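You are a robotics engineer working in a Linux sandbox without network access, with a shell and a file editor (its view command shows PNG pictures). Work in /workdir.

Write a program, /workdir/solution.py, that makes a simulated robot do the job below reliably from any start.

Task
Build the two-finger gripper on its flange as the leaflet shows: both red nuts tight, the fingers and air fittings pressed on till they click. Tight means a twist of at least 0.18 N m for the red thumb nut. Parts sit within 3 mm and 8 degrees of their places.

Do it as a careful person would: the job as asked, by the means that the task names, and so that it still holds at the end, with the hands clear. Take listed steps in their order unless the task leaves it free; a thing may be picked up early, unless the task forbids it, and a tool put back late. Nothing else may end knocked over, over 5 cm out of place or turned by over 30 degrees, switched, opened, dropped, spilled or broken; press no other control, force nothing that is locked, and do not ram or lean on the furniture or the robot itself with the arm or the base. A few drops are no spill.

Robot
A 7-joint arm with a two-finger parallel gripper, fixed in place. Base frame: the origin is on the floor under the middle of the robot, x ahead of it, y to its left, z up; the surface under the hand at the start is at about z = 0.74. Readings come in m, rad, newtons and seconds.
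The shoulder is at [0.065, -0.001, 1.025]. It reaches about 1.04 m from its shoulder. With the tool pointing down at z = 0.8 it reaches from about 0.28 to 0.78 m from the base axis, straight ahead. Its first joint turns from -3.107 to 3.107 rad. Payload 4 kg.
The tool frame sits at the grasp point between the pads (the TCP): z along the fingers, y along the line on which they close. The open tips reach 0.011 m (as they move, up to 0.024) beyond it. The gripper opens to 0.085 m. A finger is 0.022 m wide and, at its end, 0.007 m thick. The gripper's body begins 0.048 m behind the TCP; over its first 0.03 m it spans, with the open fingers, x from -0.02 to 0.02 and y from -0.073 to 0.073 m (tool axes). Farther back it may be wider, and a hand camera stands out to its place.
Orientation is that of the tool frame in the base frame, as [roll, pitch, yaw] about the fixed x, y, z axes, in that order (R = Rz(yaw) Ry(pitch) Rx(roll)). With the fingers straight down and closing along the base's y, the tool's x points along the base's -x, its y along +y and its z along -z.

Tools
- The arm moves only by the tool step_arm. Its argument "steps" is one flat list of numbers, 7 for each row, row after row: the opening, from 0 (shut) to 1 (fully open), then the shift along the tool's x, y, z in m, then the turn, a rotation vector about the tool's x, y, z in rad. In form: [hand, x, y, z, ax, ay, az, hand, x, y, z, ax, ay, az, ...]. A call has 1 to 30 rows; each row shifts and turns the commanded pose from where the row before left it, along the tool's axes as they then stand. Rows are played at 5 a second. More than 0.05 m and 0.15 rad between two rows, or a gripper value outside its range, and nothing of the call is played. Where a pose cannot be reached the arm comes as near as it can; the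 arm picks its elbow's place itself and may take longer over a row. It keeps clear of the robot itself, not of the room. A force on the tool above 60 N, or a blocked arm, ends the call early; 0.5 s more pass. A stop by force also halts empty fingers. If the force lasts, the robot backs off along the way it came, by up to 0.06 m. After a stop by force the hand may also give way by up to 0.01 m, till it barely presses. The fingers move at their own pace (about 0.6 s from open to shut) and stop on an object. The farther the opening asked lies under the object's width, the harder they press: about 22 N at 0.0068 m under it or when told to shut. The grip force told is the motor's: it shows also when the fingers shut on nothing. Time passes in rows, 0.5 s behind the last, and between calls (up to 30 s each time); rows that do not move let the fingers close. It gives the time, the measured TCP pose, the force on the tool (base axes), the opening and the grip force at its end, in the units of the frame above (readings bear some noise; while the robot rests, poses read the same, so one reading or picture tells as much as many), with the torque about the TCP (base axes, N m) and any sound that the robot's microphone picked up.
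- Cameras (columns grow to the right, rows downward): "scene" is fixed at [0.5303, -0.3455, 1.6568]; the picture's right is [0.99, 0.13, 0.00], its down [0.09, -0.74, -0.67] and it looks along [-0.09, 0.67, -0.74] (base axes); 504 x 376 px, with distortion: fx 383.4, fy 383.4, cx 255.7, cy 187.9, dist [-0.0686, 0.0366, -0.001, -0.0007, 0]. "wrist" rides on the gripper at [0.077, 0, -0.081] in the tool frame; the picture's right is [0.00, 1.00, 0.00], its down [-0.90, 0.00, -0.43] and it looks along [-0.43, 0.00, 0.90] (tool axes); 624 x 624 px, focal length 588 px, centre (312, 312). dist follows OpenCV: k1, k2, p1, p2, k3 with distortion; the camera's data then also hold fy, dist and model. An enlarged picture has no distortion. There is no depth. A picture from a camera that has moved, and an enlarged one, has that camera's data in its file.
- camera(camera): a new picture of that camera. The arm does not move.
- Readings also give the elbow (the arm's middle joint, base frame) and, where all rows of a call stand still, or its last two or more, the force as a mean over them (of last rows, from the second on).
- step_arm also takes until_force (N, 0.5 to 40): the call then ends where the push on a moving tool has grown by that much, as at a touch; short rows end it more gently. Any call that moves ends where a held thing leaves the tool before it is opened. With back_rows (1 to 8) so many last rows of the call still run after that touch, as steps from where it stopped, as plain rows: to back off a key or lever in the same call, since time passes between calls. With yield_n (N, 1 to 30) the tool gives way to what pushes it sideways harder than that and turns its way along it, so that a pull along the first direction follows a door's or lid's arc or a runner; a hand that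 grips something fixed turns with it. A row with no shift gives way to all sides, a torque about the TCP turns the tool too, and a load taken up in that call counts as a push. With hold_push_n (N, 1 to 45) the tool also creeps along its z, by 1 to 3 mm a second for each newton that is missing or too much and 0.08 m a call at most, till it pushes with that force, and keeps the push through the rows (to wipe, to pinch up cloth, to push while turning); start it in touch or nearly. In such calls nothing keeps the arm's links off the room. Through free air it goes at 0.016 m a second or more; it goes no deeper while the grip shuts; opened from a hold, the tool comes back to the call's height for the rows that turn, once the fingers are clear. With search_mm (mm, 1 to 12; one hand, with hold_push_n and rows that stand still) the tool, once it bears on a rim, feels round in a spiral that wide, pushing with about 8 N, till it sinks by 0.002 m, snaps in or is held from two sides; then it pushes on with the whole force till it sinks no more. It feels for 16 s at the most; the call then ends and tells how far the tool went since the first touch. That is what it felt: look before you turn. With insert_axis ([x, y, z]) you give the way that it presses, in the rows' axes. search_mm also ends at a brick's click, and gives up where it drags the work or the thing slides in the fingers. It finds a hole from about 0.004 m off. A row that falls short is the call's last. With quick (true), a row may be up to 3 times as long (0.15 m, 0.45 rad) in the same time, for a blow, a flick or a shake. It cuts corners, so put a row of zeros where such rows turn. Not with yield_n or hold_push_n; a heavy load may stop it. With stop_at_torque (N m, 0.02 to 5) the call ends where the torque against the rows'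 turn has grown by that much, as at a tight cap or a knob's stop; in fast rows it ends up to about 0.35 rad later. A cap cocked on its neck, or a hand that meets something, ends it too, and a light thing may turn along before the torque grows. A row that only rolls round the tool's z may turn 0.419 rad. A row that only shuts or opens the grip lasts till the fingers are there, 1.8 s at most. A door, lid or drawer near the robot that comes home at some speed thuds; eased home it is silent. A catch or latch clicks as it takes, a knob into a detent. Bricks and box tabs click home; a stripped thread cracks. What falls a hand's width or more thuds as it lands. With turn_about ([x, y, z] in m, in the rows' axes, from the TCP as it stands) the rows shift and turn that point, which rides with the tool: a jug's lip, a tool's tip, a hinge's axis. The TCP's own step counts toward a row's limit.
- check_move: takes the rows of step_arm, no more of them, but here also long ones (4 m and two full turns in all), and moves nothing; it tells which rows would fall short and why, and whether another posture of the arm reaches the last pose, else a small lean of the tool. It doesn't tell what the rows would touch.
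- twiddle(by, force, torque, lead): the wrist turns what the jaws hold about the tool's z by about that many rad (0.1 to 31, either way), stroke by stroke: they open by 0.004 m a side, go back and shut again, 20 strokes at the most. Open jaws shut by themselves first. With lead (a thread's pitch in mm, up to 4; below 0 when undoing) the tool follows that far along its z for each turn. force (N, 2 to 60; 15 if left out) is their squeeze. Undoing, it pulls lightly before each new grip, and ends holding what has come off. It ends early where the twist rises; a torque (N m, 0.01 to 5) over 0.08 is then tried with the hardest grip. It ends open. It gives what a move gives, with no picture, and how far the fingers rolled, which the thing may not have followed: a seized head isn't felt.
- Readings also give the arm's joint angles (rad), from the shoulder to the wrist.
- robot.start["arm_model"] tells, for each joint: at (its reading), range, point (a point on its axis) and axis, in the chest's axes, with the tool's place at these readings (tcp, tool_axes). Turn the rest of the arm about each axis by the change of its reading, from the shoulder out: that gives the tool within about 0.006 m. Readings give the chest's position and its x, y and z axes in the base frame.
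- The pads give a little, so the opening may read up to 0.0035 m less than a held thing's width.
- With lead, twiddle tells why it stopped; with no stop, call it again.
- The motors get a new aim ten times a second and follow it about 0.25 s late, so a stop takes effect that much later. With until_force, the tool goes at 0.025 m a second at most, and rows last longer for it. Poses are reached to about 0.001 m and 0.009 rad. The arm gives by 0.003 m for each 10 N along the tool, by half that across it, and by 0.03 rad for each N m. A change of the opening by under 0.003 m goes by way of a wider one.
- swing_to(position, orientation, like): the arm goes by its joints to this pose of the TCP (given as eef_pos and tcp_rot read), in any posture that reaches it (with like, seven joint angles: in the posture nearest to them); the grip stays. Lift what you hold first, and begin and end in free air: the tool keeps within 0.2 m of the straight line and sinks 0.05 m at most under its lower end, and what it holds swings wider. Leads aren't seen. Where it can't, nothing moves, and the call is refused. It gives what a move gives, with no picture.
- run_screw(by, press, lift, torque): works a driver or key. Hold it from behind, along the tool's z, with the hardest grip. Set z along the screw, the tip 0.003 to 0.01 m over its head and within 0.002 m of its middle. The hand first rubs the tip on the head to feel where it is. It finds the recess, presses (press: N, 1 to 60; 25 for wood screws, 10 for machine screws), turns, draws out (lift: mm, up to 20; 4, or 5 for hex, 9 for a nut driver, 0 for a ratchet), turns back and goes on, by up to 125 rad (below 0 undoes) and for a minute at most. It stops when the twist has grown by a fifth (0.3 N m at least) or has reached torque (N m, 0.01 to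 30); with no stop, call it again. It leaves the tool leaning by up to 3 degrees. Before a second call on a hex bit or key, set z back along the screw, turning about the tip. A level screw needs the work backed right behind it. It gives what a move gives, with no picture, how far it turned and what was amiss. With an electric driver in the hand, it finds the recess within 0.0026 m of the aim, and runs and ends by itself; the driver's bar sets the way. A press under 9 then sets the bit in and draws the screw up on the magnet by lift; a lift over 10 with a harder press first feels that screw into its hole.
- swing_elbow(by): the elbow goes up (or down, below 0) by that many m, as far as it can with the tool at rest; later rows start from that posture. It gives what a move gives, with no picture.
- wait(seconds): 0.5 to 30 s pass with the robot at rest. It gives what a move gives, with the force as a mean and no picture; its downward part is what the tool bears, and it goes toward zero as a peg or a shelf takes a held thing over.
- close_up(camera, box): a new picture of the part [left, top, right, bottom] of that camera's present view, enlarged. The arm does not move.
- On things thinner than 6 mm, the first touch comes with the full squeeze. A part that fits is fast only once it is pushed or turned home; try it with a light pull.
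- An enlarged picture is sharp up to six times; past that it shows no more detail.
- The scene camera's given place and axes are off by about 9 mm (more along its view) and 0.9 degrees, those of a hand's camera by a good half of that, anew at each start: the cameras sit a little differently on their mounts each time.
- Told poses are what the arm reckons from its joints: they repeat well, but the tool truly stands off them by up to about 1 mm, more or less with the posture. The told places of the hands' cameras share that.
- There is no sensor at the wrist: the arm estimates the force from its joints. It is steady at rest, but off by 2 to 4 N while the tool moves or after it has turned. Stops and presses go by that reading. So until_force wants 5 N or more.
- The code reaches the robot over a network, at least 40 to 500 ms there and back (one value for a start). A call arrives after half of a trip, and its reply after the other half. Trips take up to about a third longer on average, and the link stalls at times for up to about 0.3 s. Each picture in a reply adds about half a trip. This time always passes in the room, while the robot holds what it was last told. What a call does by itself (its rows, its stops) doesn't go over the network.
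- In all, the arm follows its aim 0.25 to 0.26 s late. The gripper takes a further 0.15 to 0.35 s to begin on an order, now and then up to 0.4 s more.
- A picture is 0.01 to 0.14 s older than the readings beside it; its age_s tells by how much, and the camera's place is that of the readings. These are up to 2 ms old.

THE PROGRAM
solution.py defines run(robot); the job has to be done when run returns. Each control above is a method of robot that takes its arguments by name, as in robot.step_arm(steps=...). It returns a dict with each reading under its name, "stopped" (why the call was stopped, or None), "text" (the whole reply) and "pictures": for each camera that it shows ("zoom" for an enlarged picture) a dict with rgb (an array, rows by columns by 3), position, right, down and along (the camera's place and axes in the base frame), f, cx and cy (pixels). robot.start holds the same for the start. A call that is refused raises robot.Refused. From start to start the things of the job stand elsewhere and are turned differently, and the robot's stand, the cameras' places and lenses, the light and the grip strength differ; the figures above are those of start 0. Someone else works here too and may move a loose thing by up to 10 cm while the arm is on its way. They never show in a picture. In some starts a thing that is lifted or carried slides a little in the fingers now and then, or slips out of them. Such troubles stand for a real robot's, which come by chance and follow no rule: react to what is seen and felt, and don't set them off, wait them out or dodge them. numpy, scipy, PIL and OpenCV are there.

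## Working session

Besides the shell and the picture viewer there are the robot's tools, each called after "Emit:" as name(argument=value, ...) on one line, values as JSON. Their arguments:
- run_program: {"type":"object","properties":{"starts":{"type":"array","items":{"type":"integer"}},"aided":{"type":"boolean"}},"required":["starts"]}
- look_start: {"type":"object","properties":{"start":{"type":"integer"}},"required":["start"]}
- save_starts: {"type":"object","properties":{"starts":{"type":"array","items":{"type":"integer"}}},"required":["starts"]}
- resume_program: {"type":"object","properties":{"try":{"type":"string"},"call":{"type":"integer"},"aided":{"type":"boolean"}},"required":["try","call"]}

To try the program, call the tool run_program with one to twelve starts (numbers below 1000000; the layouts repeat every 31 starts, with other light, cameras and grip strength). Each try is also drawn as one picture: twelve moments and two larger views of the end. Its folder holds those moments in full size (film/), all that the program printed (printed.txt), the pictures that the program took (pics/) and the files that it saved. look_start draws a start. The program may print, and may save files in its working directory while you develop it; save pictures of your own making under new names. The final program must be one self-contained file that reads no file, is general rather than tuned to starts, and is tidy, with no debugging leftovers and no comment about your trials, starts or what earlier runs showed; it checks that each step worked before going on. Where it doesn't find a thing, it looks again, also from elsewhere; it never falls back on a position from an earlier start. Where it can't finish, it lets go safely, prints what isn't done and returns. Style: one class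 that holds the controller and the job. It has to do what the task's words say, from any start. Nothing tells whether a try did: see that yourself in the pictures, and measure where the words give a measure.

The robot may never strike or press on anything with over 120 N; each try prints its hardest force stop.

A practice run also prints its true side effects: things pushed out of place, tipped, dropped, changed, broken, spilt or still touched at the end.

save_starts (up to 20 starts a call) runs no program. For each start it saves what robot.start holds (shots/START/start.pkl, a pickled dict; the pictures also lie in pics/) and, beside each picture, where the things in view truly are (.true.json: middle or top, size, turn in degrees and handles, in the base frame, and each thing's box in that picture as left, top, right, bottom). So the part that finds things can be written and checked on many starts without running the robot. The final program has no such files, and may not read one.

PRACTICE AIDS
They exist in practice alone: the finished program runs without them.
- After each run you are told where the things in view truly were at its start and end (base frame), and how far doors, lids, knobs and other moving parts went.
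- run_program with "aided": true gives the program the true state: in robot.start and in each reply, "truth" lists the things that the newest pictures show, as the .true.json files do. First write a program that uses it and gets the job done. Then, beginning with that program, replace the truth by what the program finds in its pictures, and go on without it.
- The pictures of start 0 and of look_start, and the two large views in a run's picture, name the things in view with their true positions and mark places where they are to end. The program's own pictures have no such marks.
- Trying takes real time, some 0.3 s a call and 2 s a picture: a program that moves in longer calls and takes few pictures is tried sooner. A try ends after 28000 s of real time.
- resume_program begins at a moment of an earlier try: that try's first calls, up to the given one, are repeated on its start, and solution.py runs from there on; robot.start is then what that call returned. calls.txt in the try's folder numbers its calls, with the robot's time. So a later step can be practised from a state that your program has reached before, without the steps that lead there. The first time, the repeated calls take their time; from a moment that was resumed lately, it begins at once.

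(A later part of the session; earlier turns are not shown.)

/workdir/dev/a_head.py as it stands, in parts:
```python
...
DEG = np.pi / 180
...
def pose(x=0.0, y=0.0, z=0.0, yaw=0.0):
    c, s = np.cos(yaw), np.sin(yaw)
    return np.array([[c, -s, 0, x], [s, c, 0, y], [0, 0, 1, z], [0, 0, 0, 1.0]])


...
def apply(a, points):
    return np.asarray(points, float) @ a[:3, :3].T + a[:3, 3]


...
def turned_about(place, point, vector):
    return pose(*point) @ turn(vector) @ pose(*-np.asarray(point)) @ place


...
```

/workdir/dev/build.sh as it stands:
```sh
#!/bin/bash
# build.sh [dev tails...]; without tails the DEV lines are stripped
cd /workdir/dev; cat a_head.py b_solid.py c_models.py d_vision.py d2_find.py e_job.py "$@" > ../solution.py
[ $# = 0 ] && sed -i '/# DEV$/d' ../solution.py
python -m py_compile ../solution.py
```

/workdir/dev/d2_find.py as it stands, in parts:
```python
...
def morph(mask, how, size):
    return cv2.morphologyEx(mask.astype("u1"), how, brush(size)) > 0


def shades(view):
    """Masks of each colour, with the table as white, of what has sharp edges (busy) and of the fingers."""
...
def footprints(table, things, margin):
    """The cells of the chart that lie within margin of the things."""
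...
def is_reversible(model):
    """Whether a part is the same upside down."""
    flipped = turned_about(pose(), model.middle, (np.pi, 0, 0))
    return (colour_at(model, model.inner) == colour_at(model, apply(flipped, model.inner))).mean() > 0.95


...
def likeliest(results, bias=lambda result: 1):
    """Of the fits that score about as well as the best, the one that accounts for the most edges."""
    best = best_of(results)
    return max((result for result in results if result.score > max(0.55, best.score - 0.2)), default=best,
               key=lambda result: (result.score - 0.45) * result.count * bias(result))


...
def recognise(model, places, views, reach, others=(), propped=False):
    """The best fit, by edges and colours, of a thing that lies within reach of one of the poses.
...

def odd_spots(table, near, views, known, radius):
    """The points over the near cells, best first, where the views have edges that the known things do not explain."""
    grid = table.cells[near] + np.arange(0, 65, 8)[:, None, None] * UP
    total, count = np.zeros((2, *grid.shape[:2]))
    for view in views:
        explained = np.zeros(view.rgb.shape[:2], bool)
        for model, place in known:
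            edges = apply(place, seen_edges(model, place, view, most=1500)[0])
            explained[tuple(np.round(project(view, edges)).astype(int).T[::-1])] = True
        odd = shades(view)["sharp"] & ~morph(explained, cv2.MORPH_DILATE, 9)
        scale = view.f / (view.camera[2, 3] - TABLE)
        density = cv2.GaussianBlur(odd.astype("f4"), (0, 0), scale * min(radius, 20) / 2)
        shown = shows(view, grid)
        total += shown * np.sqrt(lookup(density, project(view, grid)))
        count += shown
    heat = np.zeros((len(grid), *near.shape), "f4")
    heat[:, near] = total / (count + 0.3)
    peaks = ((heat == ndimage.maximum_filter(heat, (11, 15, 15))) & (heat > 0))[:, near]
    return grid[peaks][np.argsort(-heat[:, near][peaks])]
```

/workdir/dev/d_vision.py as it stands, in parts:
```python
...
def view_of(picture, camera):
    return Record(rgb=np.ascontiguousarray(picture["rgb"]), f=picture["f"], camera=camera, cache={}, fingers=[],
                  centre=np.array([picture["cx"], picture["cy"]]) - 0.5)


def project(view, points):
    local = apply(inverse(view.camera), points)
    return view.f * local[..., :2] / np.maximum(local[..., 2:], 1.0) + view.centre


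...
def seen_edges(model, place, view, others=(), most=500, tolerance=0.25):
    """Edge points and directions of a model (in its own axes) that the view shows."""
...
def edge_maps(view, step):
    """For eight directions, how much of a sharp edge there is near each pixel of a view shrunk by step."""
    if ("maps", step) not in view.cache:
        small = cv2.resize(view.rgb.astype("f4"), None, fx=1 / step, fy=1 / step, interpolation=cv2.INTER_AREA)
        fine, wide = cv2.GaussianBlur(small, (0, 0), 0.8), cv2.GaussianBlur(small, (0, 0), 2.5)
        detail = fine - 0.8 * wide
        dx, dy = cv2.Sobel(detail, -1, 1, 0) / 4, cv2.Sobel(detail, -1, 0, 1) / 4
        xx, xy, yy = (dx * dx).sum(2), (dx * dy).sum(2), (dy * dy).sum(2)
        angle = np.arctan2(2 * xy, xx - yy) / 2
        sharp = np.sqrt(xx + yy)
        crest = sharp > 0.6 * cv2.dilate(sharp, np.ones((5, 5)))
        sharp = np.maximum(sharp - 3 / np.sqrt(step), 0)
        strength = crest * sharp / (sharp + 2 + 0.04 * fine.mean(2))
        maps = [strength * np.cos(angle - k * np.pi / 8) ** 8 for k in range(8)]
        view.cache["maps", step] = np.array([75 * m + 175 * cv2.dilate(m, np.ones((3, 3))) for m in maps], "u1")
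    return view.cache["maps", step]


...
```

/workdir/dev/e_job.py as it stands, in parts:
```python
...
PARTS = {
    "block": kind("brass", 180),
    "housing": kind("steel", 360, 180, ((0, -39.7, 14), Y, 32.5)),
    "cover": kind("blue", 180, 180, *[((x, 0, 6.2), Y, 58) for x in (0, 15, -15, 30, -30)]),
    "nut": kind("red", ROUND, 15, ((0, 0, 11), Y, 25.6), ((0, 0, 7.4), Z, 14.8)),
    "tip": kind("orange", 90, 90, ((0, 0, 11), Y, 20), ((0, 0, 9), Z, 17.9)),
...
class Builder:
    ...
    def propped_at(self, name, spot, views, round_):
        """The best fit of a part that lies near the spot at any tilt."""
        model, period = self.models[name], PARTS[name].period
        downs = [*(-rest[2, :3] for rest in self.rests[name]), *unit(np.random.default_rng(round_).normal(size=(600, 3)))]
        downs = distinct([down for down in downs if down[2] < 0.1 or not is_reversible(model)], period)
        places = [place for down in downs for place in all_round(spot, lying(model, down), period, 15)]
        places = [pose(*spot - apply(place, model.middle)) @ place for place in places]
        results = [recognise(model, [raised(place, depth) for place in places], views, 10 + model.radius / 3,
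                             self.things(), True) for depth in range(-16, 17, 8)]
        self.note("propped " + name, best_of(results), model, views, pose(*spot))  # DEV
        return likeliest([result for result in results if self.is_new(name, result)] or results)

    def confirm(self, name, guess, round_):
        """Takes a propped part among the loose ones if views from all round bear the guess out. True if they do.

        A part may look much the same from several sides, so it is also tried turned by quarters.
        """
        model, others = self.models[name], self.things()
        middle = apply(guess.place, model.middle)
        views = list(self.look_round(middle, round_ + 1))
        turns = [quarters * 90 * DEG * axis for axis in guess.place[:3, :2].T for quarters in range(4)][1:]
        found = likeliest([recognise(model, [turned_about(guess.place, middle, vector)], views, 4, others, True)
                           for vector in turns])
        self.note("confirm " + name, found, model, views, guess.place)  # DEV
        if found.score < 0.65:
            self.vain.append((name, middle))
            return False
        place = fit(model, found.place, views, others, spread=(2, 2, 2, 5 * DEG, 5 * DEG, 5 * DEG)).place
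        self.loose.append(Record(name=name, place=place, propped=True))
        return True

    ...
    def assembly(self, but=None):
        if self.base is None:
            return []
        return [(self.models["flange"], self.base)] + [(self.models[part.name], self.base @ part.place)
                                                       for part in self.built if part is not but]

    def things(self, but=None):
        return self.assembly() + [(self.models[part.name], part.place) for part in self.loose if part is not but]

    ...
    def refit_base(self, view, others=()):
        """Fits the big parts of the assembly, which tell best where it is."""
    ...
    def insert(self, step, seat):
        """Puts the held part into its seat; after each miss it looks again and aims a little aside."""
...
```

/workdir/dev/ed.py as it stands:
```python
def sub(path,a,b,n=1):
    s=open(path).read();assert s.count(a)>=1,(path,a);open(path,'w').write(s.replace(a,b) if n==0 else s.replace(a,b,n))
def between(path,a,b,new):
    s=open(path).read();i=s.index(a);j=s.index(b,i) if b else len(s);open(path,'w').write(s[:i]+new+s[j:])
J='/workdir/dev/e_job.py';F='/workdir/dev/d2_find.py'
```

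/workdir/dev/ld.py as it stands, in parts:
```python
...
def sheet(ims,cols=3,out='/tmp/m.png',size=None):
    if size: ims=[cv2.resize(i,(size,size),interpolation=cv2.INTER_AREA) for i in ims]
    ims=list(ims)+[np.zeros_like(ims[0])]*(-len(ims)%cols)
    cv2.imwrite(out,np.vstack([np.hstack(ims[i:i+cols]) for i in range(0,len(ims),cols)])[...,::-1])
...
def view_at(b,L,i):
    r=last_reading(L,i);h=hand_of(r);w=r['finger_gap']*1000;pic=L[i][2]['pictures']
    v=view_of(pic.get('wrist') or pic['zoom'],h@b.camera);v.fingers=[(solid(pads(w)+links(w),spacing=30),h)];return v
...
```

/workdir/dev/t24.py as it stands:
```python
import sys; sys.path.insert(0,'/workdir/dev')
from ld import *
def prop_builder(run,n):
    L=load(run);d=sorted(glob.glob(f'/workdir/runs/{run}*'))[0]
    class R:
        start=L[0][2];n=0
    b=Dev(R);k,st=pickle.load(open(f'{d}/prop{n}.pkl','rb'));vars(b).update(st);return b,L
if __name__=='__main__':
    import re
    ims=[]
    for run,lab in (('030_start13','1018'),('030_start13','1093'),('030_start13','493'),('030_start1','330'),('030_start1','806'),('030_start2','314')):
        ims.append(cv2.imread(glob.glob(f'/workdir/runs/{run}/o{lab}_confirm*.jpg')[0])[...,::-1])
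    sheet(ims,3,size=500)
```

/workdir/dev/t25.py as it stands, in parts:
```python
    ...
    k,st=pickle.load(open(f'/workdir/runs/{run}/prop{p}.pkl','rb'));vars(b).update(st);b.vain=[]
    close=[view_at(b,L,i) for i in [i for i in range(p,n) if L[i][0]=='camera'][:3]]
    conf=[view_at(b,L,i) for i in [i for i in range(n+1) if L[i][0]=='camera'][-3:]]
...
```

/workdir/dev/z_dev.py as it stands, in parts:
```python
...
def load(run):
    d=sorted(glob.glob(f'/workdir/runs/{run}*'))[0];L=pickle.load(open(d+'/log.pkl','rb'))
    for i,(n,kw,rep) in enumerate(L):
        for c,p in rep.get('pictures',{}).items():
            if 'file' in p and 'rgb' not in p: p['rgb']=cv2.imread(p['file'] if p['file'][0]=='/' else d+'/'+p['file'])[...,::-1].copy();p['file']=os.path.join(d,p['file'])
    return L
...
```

View /tmp/m.png

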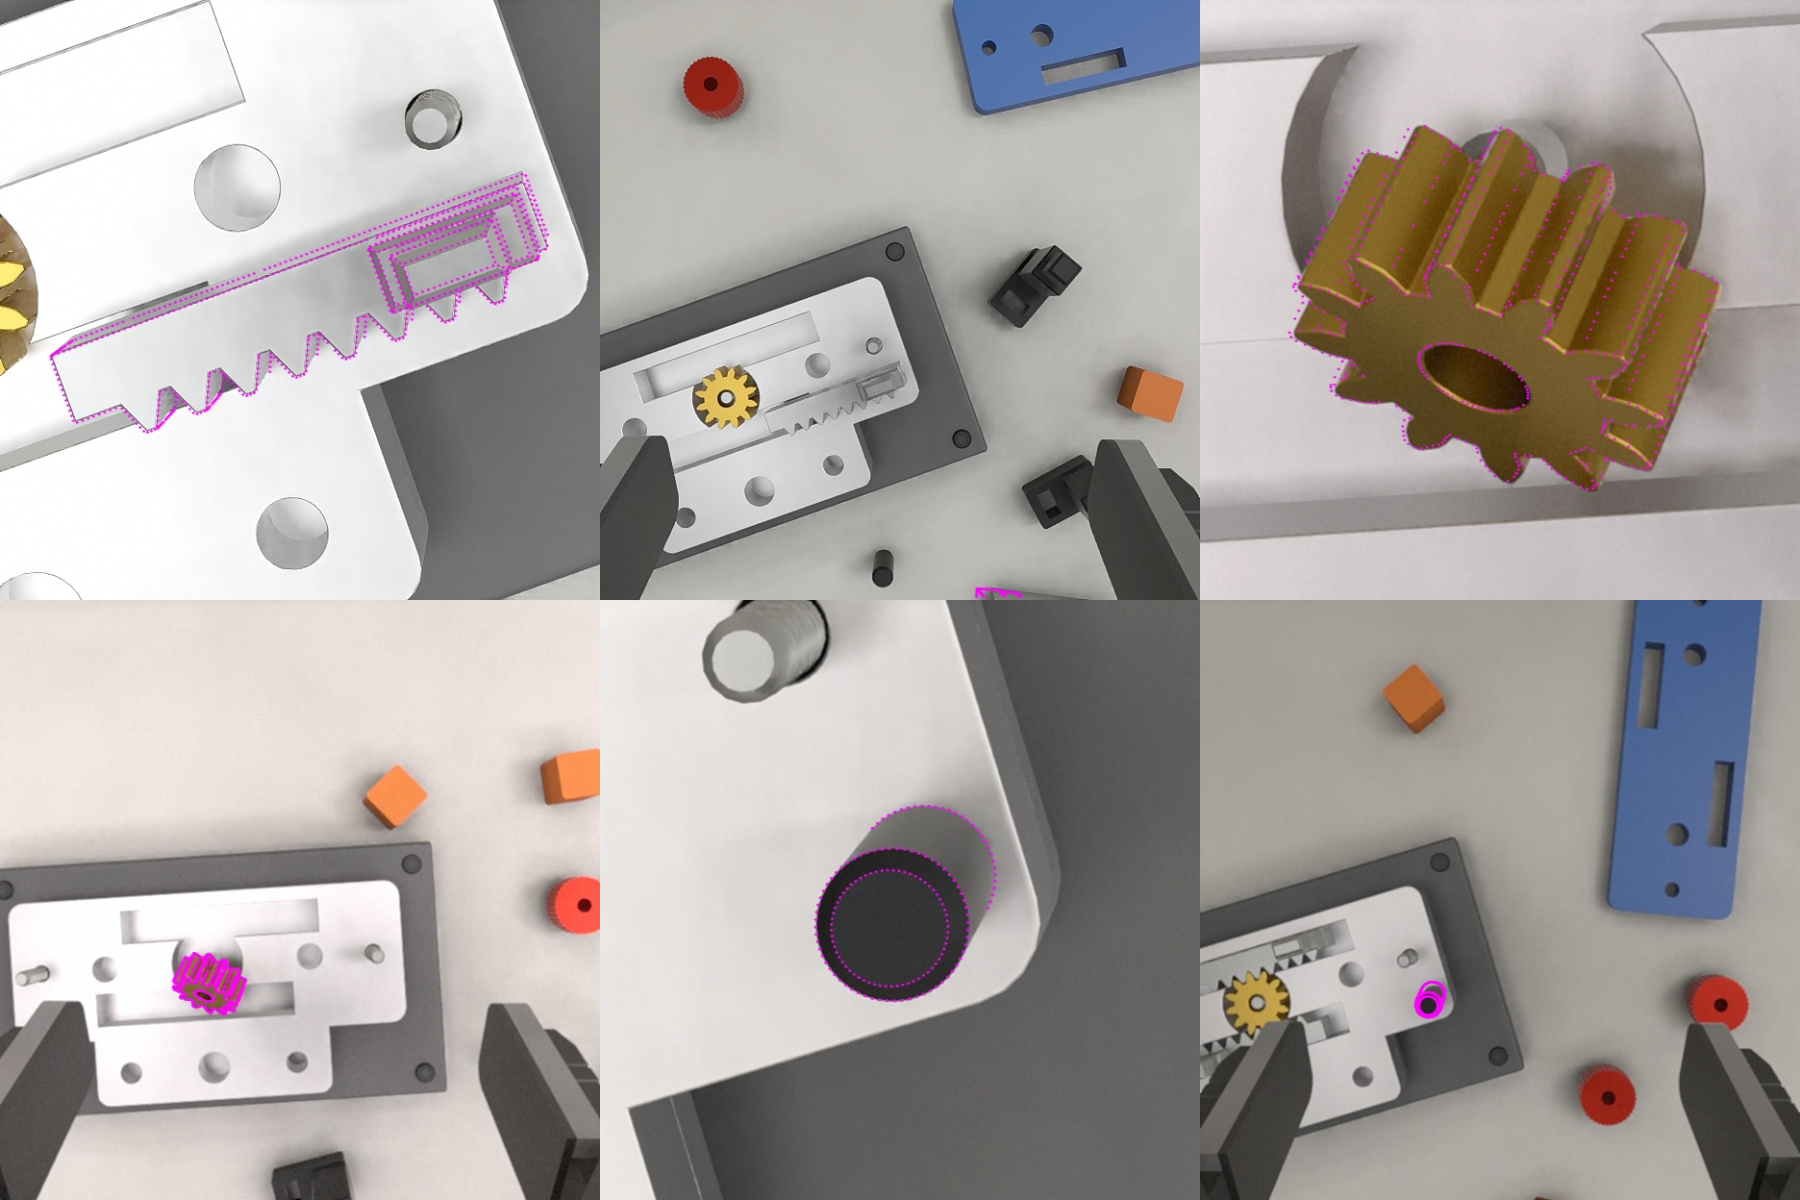

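```bash
cd /workdir/dev; python - <<'E'
from ed import *
sub(J,'views, 10 + model.radius / 3,','views, 10 + 0.7 * model.radius,')
sub(J,'''        turns = [quarters * 90 * DEG * axis for axis in guess.place[:3, :2].T for quarters in range(4)][1:]
        found = likeliest([recognise(model, [turned_about(guess.place, middle, vector)], views, 4, others, True)
                           for vector in turns])
''','''        rivals = [guess.place] + [turned_about(guess.place, middle, angle * DEG * axis)
                                  for axis, angle in product(guess.place[:3, :2].T, (90, 180, 270))
                                  if not is_reversible(model)]
        found = likeliest([recognise(model, [place], views, 4, others, True) for place in rivals])
''')
sub(J,'if found.score < 0.65:','if found.score < 0.55 or found.score + guess.score < 1.3:')
E
cd /tmp/w; for r in 030_start13 030_start1 030_start2 030_start6; do (mkdir -p /tmp/w/$r; cd /tmp/w/$r; rm -f *; OMP_NUM_THREADS=1 python /workdir/dev/t25.py $r > /tmp/w/$r.txt 2>&1 ) & done; wait; tail -n 30 /tmp/w/030_*.txt; head -8 030_start13/dev.txt | cut -c1-110
```

```text
==> /tmp/w/030_start1.txt <==
147 rack 0.89 [406.  361.5 773.2] up 1.00 cpu 31 plan (1, False)
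330 nut 0.45 [384.6 320.7 780.8] up 1.00 cpu 6 plan (1, True)
723 tip 0.69 [404.4 313.8 796.4] up 1.00 cpu 15 plan (1, True)
806 tip 0.52 [334.9 336.7 791.4] up -1.00 cpu 14 plan (4, False)
878 tip 0.64 [335.  336.6 791.3] up -1.00 cpu 14 plan (4, False)

==> /tmp/w/030_start13.txt <==
146 rack 0.76 [502.1 180.2 769.9] up -0.04 cpu 120 plan (5, False)
280 dowel 0.62 [555.5 312.  777.8] up -0.03 cpu 4 plan (49, False)
410 dowel 0.55 [464.9 342.7 760.7] up -0.03 cpu 4 plan (54, False)
493 dowel none
565 dowel 0.64 [446.6 349.6 760.9] up 0.03 cpu 4 plan (40, False)
1018 finger 0.04 [503.8 380.2 797. ] up 1.00 cpu 50 plan (1, True)
1093 finger none
1169 finger 0.24 [503.5 380.2 795.6] up 1.00 cpu 26 plan (1, True)

==> /tmp/w/030_start2.txt <==
197 dowel 0.72 [438.7 264.8 772.6] up 1.00 cpu 5 plan (16, True)
314 nut 0.55 [426.4 278.  783. ] up 1.00 cpu 6 plan (3, True)
424 nut 0.72 [408.5 272.9 787.1] up -0.00 cpu 17 plan (11, False)
555 finger 0.83 [406.8 294.1 792.4] up -0.29 cpu 108 plan (4, False)

==> /tmp/w/030_start6.txt <==
128 pinion 0.59 [364.4 360.1 772.9] up 0.60 cpu 6 plan (27, False)
294 dowel 0.76 [338.1 399.3 775.6] up 0.29 cpu 5 plan (34, False)
523 finger 0.80 [367.2 336.5 782.3] up 1.00 cpu 35 plan (13, True)
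614 finger 0.91 [330.7 369.  806.3] up -0.63 cpu 33 plan (50, False)
672 finger 0.89 [330.8 369.  806.5] up -0.63 cpu 32 plan (49, False)
#146 base: score 0.93 n 1095 d [-0.4   0.52  0.05] [0. 0. 0.]
#146 propped rack: score 0.56 n 331 d [7.98 9.79 4.67] [-52.6  92.9  13.9]
#146 propped rack: score 0.47 n 90 d [  6.22  43.92 -23.99] [142.8 -49.3 -91.5]
#146 propped rack: score 0.51 n 213 d [ 6.71 -9.13 -3.97] [ 97.  -45.7 -27.8]
#146 propped rack: score 0.49 n 333 d [ -6.64 -29.73  -1.4 ] [-90.4  56.5 102.6]
#146 propped rack: score 0.66 n 165 d [ 4.88 23.29  6.27] [-49.4 -54.3 -54.9]
#146 propped rack: score 0.00 n 0 d [  0.     1.99 -30.75] [0. 0. 0.]
#146 confirm rack: score 0.71 n 76 d [ 3.51 -8.99  1.3 ] [155.5  53.7 -29.8]
```

```bash
cd /tmp/w; grep -E "^#(493|1093) " 030_start13/dev.txt | cut -c1-120; grep -n "def propped_at" -A52 /workdir/dev/e_job.py; ps aux | grep t25 | grep -v grep | wc -l
```

```text
#493 base: score 0.96 n 606 d [-0.11  1.08 -0.03] [-0.  0.  0.]
#493 propped dowel: score 0.54 n 382 d [-17.61   8.76 -12.01] [-1.9 14.6 12.8]
#493 propped dowel: score 0.02 n 565 d [  9.06  21.51 -14.23] [-13.8 -13.   95.9]
#493 propped dowel: score 0.05 n 402 d [-0.1  20.02 -9.85] [ 6.8 -4.4  0.1]
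#493 propped dowel: score 0.00 n 0 d [  0.     0.   -25.77] [0. 0. 0.]
#493 propped dowel: score 0.01 n 194 d [  3.62  20.93 -24.25] [-40.   67.7  53.3]
#493 propped dowel: score 0.00 n 0 d [  0.     0.   -25.77] [0. 0. 0.]
#493 confirm dowel: score 0.26 n 501 d [-6.   -1.21 -4.22] [4.6 8.5 1.2]
#1093 base: score 0.95 n 523 d [ 0.01  0.5  -0.01] [-0.   0.   0.2]
#1093 propped finger: score 0.42 n 235 d [ 20.36  13.17 -12.31] [ 53.2 148.4  50.6]
#1093 propped finger: score 0.41 n 216 d [-5.21 -9.63 -8.03] [ 68.5 154.4  31.7]
#1093 propped finger: score 0.16 n 160 d [21.66 16.6  -4.55] [-7.7 89.2 66.7]
#1093 propped finger: score 0.34 n 253 d [-25.46  14.18 -17.11] [141.7 -58.2 -11.2]
#1093 propped finger: score 0.00 n 0 d [  0.   -9.3 -40.5] [0. 0. 0.]
#1093 propped finger: score 0.00 n 0 d [  0.   -9.3 -40.5] [0. 0. 0.]
310:    def propped_at(self, name, spot, views, round_):
311-        """The best fit of a part that lies near the spot at any tilt."""
312-        model, period = self.models[name], PARTS[name].period
313-        downs = [*(-rest[2, :3] for rest in self.rests[name]), *unit(np.random.default_rng(round_).normal(size=(600, 3)))]
314-        downs = distinct([down for down in downs if down[2] < 0.1 or not is_reversible(model)], period)
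315-        places = [place for down in downs for place in all_round(spot, lying(model, down), period, 15)]
316-        places = [pose(*spot - apply(place, model.middle)) @ place for place in places]
317-        results = [recognise(model, [raised(place, depth) for place in places], views, 10 + 0.7 * model.radius,
318-                             self.things(), True) for depth in range(-16, 17, 8)]
319-        self.note("propped " + name, best_of(results), model, views, pose(*spot))  # DEV
320-        return likeliest([result for result in results if self.is_new(name, result)] or results)
321-
322-    def confirm(self, name, guess, round_):
323-        """Takes a propped part among the loose ones if views from all round bear the guess out. True if they do.
324-
325-        A part may look much the same from several sides, so it is also tried turned by quarters.
326-        """
327-        model, others = self.models[name], self.things()
328-        middle = apply(guess.place, model.middle)
329-        views = list(self.look_round(middle, round_ + 1))
330-        rivals = [guess.place] + [turned_about(guess.place, middle, angle * DEG * axis)
331-                                  for axis, angle in product(guess.place[:3, :2].T, (90, 180, 270))
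332-                                  if not is_reversible(model)]
333-        found = likeliest([recognise(model, [place], views, 4, others, True) for place in rivals])
334-        self.note("confirm " + name, found, model, views, guess.place)  # DEV
335-        if found.score < 0.55 or found.score + guess.score < 1.3:
336-            self.vain.append((name, middle))
337-            return False
338-        place = fit(model, found.place, views, others, spread=(2, 2, 2, 5 * DEG, 5 * DEG, 5 * DEG)).place
339-        self.loose.append(Record(name=name, place=place, propped=True))
340-        return True
341-
342-    def find_propped(self, step, faint, views, round_):
343-        """Looks closely for a fallen part: on the assembly, against another thing, or where it was faintly seen."""
344-        model, guesses = self.models[step.name], []
345-        close = list(self.look_round(apply(self.base, (0, -10, 25)), round_, 250))
346-        self.refit_base(close[0])
347-        middle = footprints(self.table, self.assembly(), 15)
348-        beside = footprints(self.table, self.things(), 20) & ~middle & morph(self.table.top, cv2.MORPH_ERODE, 30 / CELL)
349-        on_top = [*odd_spots(self.table, middle, close, self.things(), model.radius)[:3],
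350-                  apply(self.base @ step.seat, model.middle)]
351-        around = [*faint[:2], *odd_spots(self.table, beside, views, self.things(), model.radius)[:2]]
352-        for k, spot in enumerate(on_top + around):
353-            views = close if k < len(on_top) else list(self.look_round(spot, round_))
354-            guess = self.propped_at(step.name, spot, views, round_)
355-            if guess.score < 0.7:
356-                guesses.append(guess)
357-            elif self.is_new(step.name, guess) and self.confirm(step.name, guess, round_):
358-                return
359-        for guess in sorted(guesses, key=lambda guess: -guess.score)[:2]:
360-            if guess.score > 0.5 and self.is_new(step.name, guess) and self.confirm(step.name, guess, round_):
361-                return
362-
0
```

```bash
cd /tmp/w; cat > t.py <<'E'
import sys; sys.path.insert(0,'/workdir/dev')
from t24 import *
b,L=prop_builder('030_start13',125)
b.table=pickle.load(open('/workdir/runs/030_start13/table.pkl','rb'))
print([ (i,L[i][0]) for i in range(122,147)])
close=[view_at(b,L,i) for i in [i for i in range(125,146) if L[i][0]=='camera'][:3]]
middle=footprints(b.table,b.assembly(),15)
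print(odd_spots(b.table,middle,close,b.things(),b.models['rack'].radius)[:5])
sheet([v.rgb for v in close],3,size=560)
E
python t.py
```

```text
[(122, 'camera'), (123, 'step_arm'), (124, 'step_arm'), (125, 'camera'), (126, 'step_arm'), (127, 'step_arm'), (128, 'camera'), (129, 'step_arm'), (130, 'step_arm'), (131, 'camera'), (132, 'step_arm'), (133, 'step_arm'), (134, 'camera'), (135, 'step_arm'), (136, 'step_arm'), (137, 'camera'), (138, 'close_up'), (139, 'step_arm'), (140, 'step_arm'), (141, 'camera'), (142, 'close_up'), (143, 'step_arm'), (144, 'step_arm'), (145, 'camera'), (146, 'close_up')]
[[573.7  274.57 781.96]
 [570.8  229.32 805.94]
 [532.83 363.73 798.02]
 [504.6  397.71 790.05]
 [473.37 321.39 758.04]]
```

```bash
cd /workdir/dev; sed -i 's/for i in range(p,n) if/for i in range(p+1,n) if/' t25.py; python - <<'E'
from ed import *
sub(F,'''        explained = np.zeros(view.rgb.shape[:2], bool)
        for model, place in known:
            edges = apply(place, seen_edges(model, place, view, most=1500)[0])
            explained[tuple(np.round(project(view, edges)).astype(int).T[::-1])] = True
        odd = shades(view)["sharp"] & ~morph(explained, cv2.MORPH_DILATE, 9)
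''','''        odd = shades(view)["sharp"] & ~morph(outlines(view, known), cv2.MORPH_DILATE, 9)
''')
sub(F,'''def odd_spots(''','''def outlines(view, things):
    """The mask of the pixels where the view shows edges of the things."""
    mask = np.zeros(view.rgb.shape[:2], bool)
    for model, place in things:
        edges = apply(place, seen_edges(model, place, view, most=1500)[0])
        mask[tuple(np.round(project(view, edges)).astype(int).T[::-1])] = True
    return mask


def odd_spots(''')
V='/workdir/dev/d_vision.py'
sub(V,'''        strength = crest * sharp / (sharp + 2 + 0.04 * fine.mean(2))
''','''        strength = crest * sharp / (sharp + 2 + 0.04 * fine.mean(2))
        if view.ignored is not None:
            strength *= 1 - 0.8 * cv2.resize(view.ignored.astype("f4"), strength.shape[::-1], interpolation=cv2.INTER_AREA)
''')
sub(V,'''    return Record(rgb=np.ascontiguousarray(picture["rgb"]), f=picture["f"], camera=camera, cache={}, fingers=[],
                  centre=np.array([picture["cx"], picture["cy"]]) - 0.5)''','''    """A picture with its camera's pose. fingers may hide things in it; searches skip the ignored pixels."""
    return Record(rgb=np.ascontiguousarray(picture["rgb"]), f=picture["f"], camera=camera, cache={},
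                  centre=np.array([picture["cx"], picture["cy"]]) - 0.5, fingers=[], ignored=None)''')
sub(J,'''        model, period = self.models[name], PARTS[name].period
        downs =''','''        model, period = self.models[name], PARTS[name].period
        for view in views:
            view.ignored = morph(outlines(view, self.things()), cv2.MORPH_DILATE, 5)
        downs =''')
E
cd /tmp/w; for r in 030_start13 030_start1 030_start2 030_start6; do (mkdir -p /tmp/w/$r; cd /tmp/w/$r; rm -f *; OMP_NUM_THREADS=1 python /workdir/dev/t25.py $r > /tmp/w/$r.txt 2>&1 ) & done; wait; tail -n 30 /tmp/w/030_*.txt; grep -hE "propped" /tmp/w/030_*/dev.txt | awk '{print $1,$3,$5}' | tr '\n' ';'
```

```text
==> /tmp/w/030_start1.txt <==
147 rack 0.89 [406.  361.5 773.2] up 1.00 cpu 30 plan (1, False)
330 nut 0.45 [384.6 320.7 780.8] up 1.00 cpu 6 plan (1, True)
723 tip 0.69 [404.4 313.8 796.4] up 1.00 cpu 13 plan (1, True)
806 tip 0.52 [334.9 336.7 791.4] up -1.00 cpu 13 plan (4, False)
878 tip 0.64 [335.  336.6 791.3] up -1.00 cpu 13 plan (4, False)

==> /tmp/w/030_start13.txt <==
146 rack 0.76 [567.4 286.7 800.7] up -0.98 cpu 29 plan (13, False)
280 dowel 0.62 [564.4 294.6 777.3] up 0.02 cpu 5 plan (25, False)
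410 dowel 0.55 [464.8 342.6 760.6] up -0.03 cpu 4 plan (56, False)
493 dowel 0.47 [465.2 342.5 761.2] up 0.00 cpu 4 plan (49, False)
565 dowel 0.64 [446.6 349.6 760.9] up 0.02 cpu 4 plan (37, False)
1018 finger 0.04 [503.8 380.2 797. ] up 1.00 cpu 49 plan (1, True)
1093 finger 0.22 [503.8 380.1 797. ] up 1.00 cpu 25 plan (1, True)
1169 finger none

==> /tmp/w/030_start2.txt <==
197 dowel 0.72 [439.4 264.6 772.5] up 1.00 cpu 5 plan (18, True)
314 nut 0.55 [426.4 278.  783. ] up 1.00 cpu 6 plan (3, True)
424 nut 0.72 [408.5 272.9 787.2] up -0.00 cpu 16 plan (5, False)
555 finger 0.83 [406.8 294.1 792.4] up -0.29 cpu 30 plan (4, False)

==> /tmp/w/030_start6.txt <==
128 pinion 0.59 [364.5 360.  772.8] up 0.60 cpu 5 plan (26, False)
294 dowel 0.76 [338.1 399.3 775.5] up 0.29 cpu 5 plan (44, False)
523 finger 0.80 [367.2 336.5 782.3] up 1.00 cpu 86 plan (13, True)
614 finger 0.91 [330.7 369.  806.3] up -0.63 cpu 27 plan (50, False)
672 finger 0.89 [330.8 369.  806.5] up -0.63 cpu 26 plan (50, False)
#147 rack: 0.90;#330 nut: 0.90;#723 tip: 1.00;#806 tip: 0.90;#878 tip: 0.85;#146 rack: 0.95;#280 dowel: 0.91;#410 dowel: 0.96;#493 dowel: 0.94;#565 dowel: 0.96;#1018 finger: 0.48;#1018 finger: 0.90;#1093 finger: 0.90;#1169 finger: 0.50;#1169 finger: 0.39;#1169 finger: 0.28;#1169 finger: 0.42;#1169 finger: 0.01;#1169 finger: 0.01;#197 dowel: 0.83;#314 nut: 0.95;#424 nut: 0.94;#555 finger: 0.72;#128 pinion: 0.84;#294 dowel: 0.84;#523 finger: 0.35;#523 finger: 0.00;#523 finger: 0.13;#523 finger: 0.83;#614 finger: 0.90;#672 finger: 0.87;
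```

```bash
cd /tmp/w; cat > t.py <<'E'
import sys; sys.path.insert(0,'/workdir/dev')
from t24 import *
import ld
p,n,name=int(sys.argv[1]),int(sys.argv[2]),sys.argv[3]
b,L=prop_builder('030_start13',p)
b.table=pickle.load(open('/workdir/runs/030_start13/table.pkl','rb'))
close=[view_at(b,L,i) for i in [i for i in range(p+1,n) if L[i][0]=='camera'][:3]]
b.refit_base(close[0])
middle=footprints(b.table,b.assembly(),15)
spots=odd_spots(b.table,middle,close,b.things(),b.models[name].radius)[:3];print(spots)
orig=ld.likeliest
def lk(results,bias=lambda r:1):
    print('  ',[(round(float(r.score),2),getattr(r,'count',0),round(float(r.place[2,2]),2)) for r in sorted(results,key=lambda r:-r.score)[:5]]);return orig(results,bias)
ld.likeliest=lk
for spot in spots[:1 if name=='rack' else 2]:
    g=b.propped_at(name,spot,close,1);print(g.score,g.place[:3,3],g.place[2,2])
if name=='rack':
    conf=[view_at(b,L,i) for i in [i for i in range(n+1) if L[i][0]=='camera'][-3:]]
    b.look_round=lambda *a:conf
    b.confirm(name,g,1)
else: sheet([v.rgb for v in close],3,size=560)
E
OMP_NUM_THREADS=1 python t.py 125 146 rack > a.txt 2>&1 & OMP_NUM_THREADS=1 python t.py 1148 1169 finger > b.txt 2>&1; wait; cat a.txt b.txt
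```

```text
[[575.12 273.15 781.96]
 [484.78 380.77 798.05]
 [589.33 318.38 781.97]]
   [(0.0, 0, 1.0), (0.0, 150, 0.96), (0.0, 108, -0.19), (0.0, 97, 0.93), (0.0, 85, -0.09)]
   [(0.28, 301, -0.45), (0.24, 406, 1.0), (0.24, 401, 0.97), (0.23, 229, -0.25), (0.1, 139, 0.09)]
   [(0.87, 560, 0.99), (0.59, 515, 0.99), (0.43, 351, -0.41), (0.25, 257, -0.32), (0.24, 312, 0.06)]
   [(0.92, 567, 1.0), (0.82, 554, 0.97), (0.71, 282, -0.87), (0.67, 519, 0.96), (0.55, 323, -0.16)]
   [(0.95, 586, 1.0), (0.93, 557, 1.0), (0.78, 513, 0.97), (0.65, 423, 0.6), (0.58, 353, -0.06)]
   [(0.95, 586, 1.0), (0.92, 567, 1.0), (0.87, 560, 0.99), (0.28, 301, -0.45), (0.0, 0, 1.0)]
0.9463412801537979 [563.5  286.06 773.56] 0.9994693996854901
   [(0.43, 528, 0.99), (0.0, 0, 1.0)]
   [(0.49, 364, 0.18), (0.0, 0, 0.02)]
   [(0.45, 415, -0.98), (0.0, 0, -1.0)]
   [(0.25, 606, -0.24), (0.0, 0, -0.02)]
   [(0.15, 165, 0.13), (0.0, 0, 0.02)]
   [(0.56, 359, -0.99), (0.0, 0, -1.0)]
   [(0.43, 292, 0.01), (0.0, 0, -0.02)]
   [(0.56, 359, -0.99), (0.49, 364, 0.18), (0.45, 415, -0.98), (0.43, 292, 0.01), (0.43, 528, 0.99)]
[[487.58 363.8  790.04]
 [511.65 382.14 798.04]
 [573.63 226.48 805.94]]
   [(0.3, 296, -1.0), (0.24, 279, -1.0), (0.14, 273, -0.88), (0.1, 339, -0.12), (0.07, 337, 0.03)]
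   [(0.48, 352, -0.91), (0.3, 530, -0.0), (0.29, 282, -1.0), (0.25, 470, 0.06), (0.23, 279, -1.0)]
   [(0.49, 355, -0.91), (0.32, 280, -1.0), (0.3, 281, -1.0), (0.25, 414, -0.14), (0.22, 274, -1.0)]
   [(0.5, 313, -0.99), (0.45, 279, -0.99), (0.38, 263, -1.0), (0.31, 481, 0.4), (0.24, 486, 1.0)]
   [(0.48, 295, -0.99), (0.37, 271, -1.0), (0.34, 296, -1.0), (0.33, 341, -0.81), (0.33, 483, 0.76)]
   [(0.5, 313, -0.99), (0.49, 355, -0.91), (0.48, 352, -0.91), (0.48, 295, -0.99), (0.3, 296, -1.0)]
0.49870495193494363 [503.96 378.8  816.35] -0.9859642961074363
   [(0.32, 288, -1.0), (0.32, 288, -1.0), (0.29, 298, -1.0), (0.12, 347, -0.34), (0.08, 378, -0.03)]
   [(0.3, 290, -1.0), (0.29, 299, -1.0), (0.29, 281, -1.0), (0.17, 497, -0.06), (0.16, 451, -0.09)]
   [(0.32, 512, 0.03), (0.3, 453, -0.2), (0.3, 337, -0.24), (0.28, 511, -0.02), (0.27, 306, -0.24)]
   [(0.33, 512, 0.04), (0.31, 421, -0.26), (0.3, 468, -0.2), (0.29, 514, -0.12), (0.27, 316, -0.23)]
   [(0.39, 320, -0.98), (0.33, 545, 0.01), (0.31, 493, -0.1), (0.29, 315, -0.26), (0.24, 342, -0.99)]
   [(0.32, 288, -1.0), (0.32, 512, 0.03), (0.3, 290, -1.0)]
0.3213927459753214 [503.77 380.36 805.53] -0.9995287304590973
```

View /tmp/m.png

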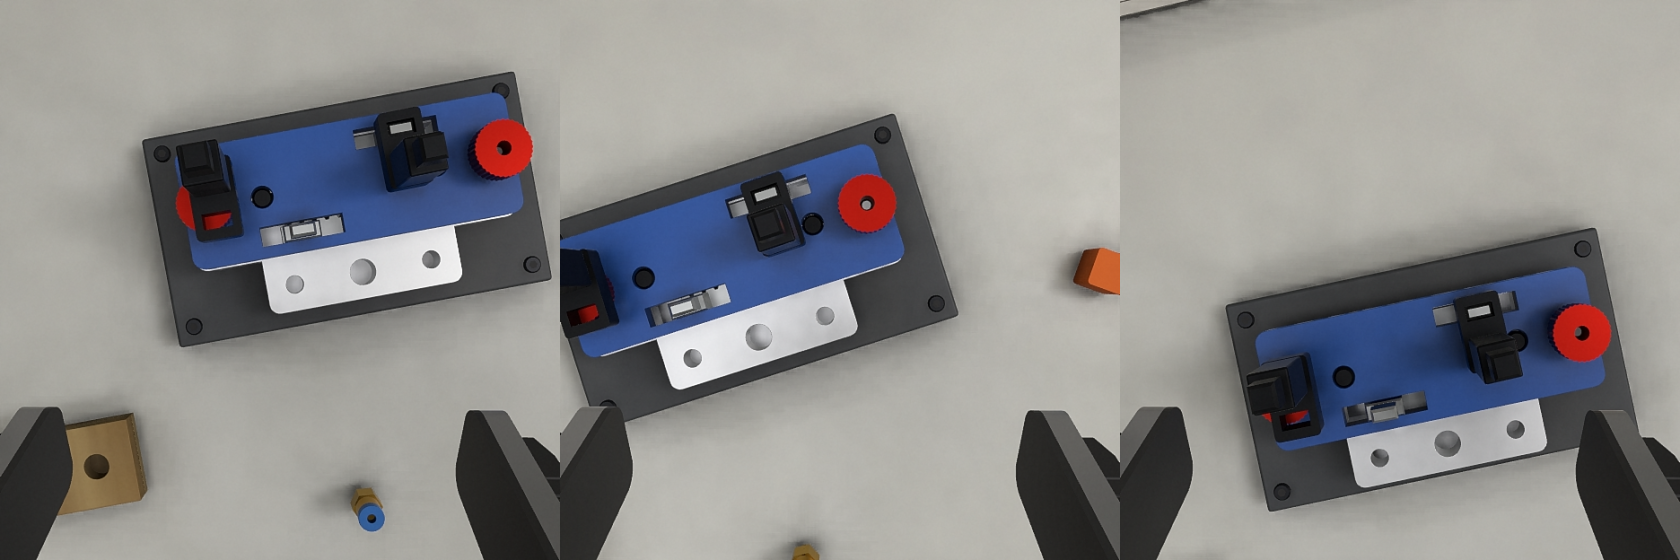

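```bash
cd /workdir/dev; python - <<'E'
from ed import *
sub(J,'for depth in range(-16, 17, 8)]','for depth in range(-16, 8 + int(model.radius), 8)]')
sub(J,'recognise(model, [place], views, 4, others, True)','recognise(model, [place], views, 0, others, True)')
E
cd /tmp/w; for r in 030_start13 030_start1 030_start2 030_start6; do (mkdir -p /tmp/w/$r; cd /tmp/w/$r; rm -f *; OMP_NUM_THREADS=1 python /workdir/dev/t25.py $r > /tmp/w/$r.txt 2>&1 ) & done; wait; tail -n 30 /tmp/w/030_*.txt; grep -hE "propped|confirm" /tmp/w/030_*/dev.txt | awk '{print $1,substr($2,1,1),$3,$5}' | tr '\n' ';'
```

```text
==> /tmp/w/030_start1.txt <==
147 rack 0.89 [406.  361.5 773.2] up 1.00 cpu 44 plan (1, False)
330 nut 0.45 [384.6 320.7 780.8] up 1.00 cpu 6 plan (1, True)
723 tip 0.69 [404.4 313.8 796.4] up 1.00 cpu 14 plan (1, True)
806 tip 0.52 [334.9 336.7 791.4] up -1.00 cpu 16 plan (4, False)
878 tip 0.64 [335.  336.6 791.3] up -1.00 cpu 16 plan (4, False)

==> /tmp/w/030_start13.txt <==
146 rack 0.76 [563.6 286.7 773.2] up 1.00 cpu 44 plan (1, False)
280 dowel 0.62 [564.4 294.6 777.3] up 0.02 cpu 5 plan (25, False)
410 dowel 0.55 [464.9 342.6 760.6] up -0.03 cpu 4 plan (55, False)
493 dowel 0.47 [465.2 342.5 761.3] up 0.01 cpu 4 plan (53, False)
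565 dowel 0.64 [446.6 349.6 760.9] up 0.02 cpu 5 plan (37, False)
1018 finger 0.04 [503.8 380.2 797. ] up 1.00 cpu 43 plan (1, True)
1093 finger 0.22 [503.8 380.1 797. ] up 1.00 cpu 38 plan (1, True)
1169 finger 0.24 [503.5 380.2 795.7] up 1.00 cpu 41 plan (1, True)

==> /tmp/w/030_start2.txt <==
197 dowel 0.72 [438.7 264.8 772.6] up 1.00 cpu 4 plan (16, True)
314 nut 0.55 [426.4 278.1 783. ] up 1.00 cpu 6 plan (3, True)
424 nut 0.72 [408.5 272.9 787.2] up -0.00 cpu 15 plan (5, False)
555 finger 0.83 [406.8 294.1 792.4] up -0.29 cpu 46 plan (4, False)

==> /tmp/w/030_start6.txt <==
128 pinion 0.59 [364.5 360.  772.8] up 0.60 cpu 5 plan (26, False)
294 dowel 0.76 [338.1 399.3 775.5] up 0.29 cpu 4 plan (44, False)
523 finger 0.80 [367.2 336.5 782.3] up 1.00 cpu 130 plan (13, True)
614 finger 0.91 [330.7 369.  806.3] up -0.63 cpu 43 plan (50, False)
672 finger 0.89 [330.8 369.  806.5] up -0.63 cpu 40 plan (50, False)
#147 p rack: 0.90;#147 c rack: 0.90;#330 p nut: 0.90;#330 c nut: 0.83;#723 p tip: 1.00;#723 c tip: 0.97;#806 p tip: 0.90;#806 c tip: 0.87;#878 p tip: 0.85;#878 c tip: 0.89;#146 p rack: 0.95;#146 c rack: 0.94;#280 p dowel: 0.91;#280 c dowel: 0.85;#410 p dowel: 0.96;#410 c dowel: 0.93;#493 p dowel: 0.94;#493 c dowel: 0.93;#565 p dowel: 0.96;#565 c dowel: 0.91;#1018 p finger: 0.89;#1018 c finger: 0.89;#1093 p finger: 0.91;#1093 c finger: 0.83;#1169 p finger: 0.89;#1169 c finger: 0.81;#197 p dowel: 0.83;#197 c dowel: 0.64;#314 p nut: 0.95;#314 c nut: 0.83;#424 p nut: 0.94;#424 c nut: 0.93;#555 p finger: 0.72;#555 c finger: 0.90;#128 p pinion: 0.84;#128 c pinion: 0.81;#294 p dowel: 0.84;#294 c dowel: 0.82;#523 p finger: 0.48;#523 p finger: 0.00;#523 p finger: 0.16;#523 p finger: 0.83;#523 c finger: 0.86;#614 p finger: 0.90;#614 c finger: 0.87;#672 p finger: 0.87;#672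 c finger: 0.89;
```

```bash
cd /workdir/dev; ./build.sh z_dev.py; free -m; df -h /workdir | tail -1; du -sh /workdir/runs
```

```text
               total        used        free      shared  buff/cache   available
Mem:            3984         367        3472          13         386        3616
Swap:              0           0           0
/dev/vda        252G  8.3G   73G  11% /
6.6G	/workdir/runs
```

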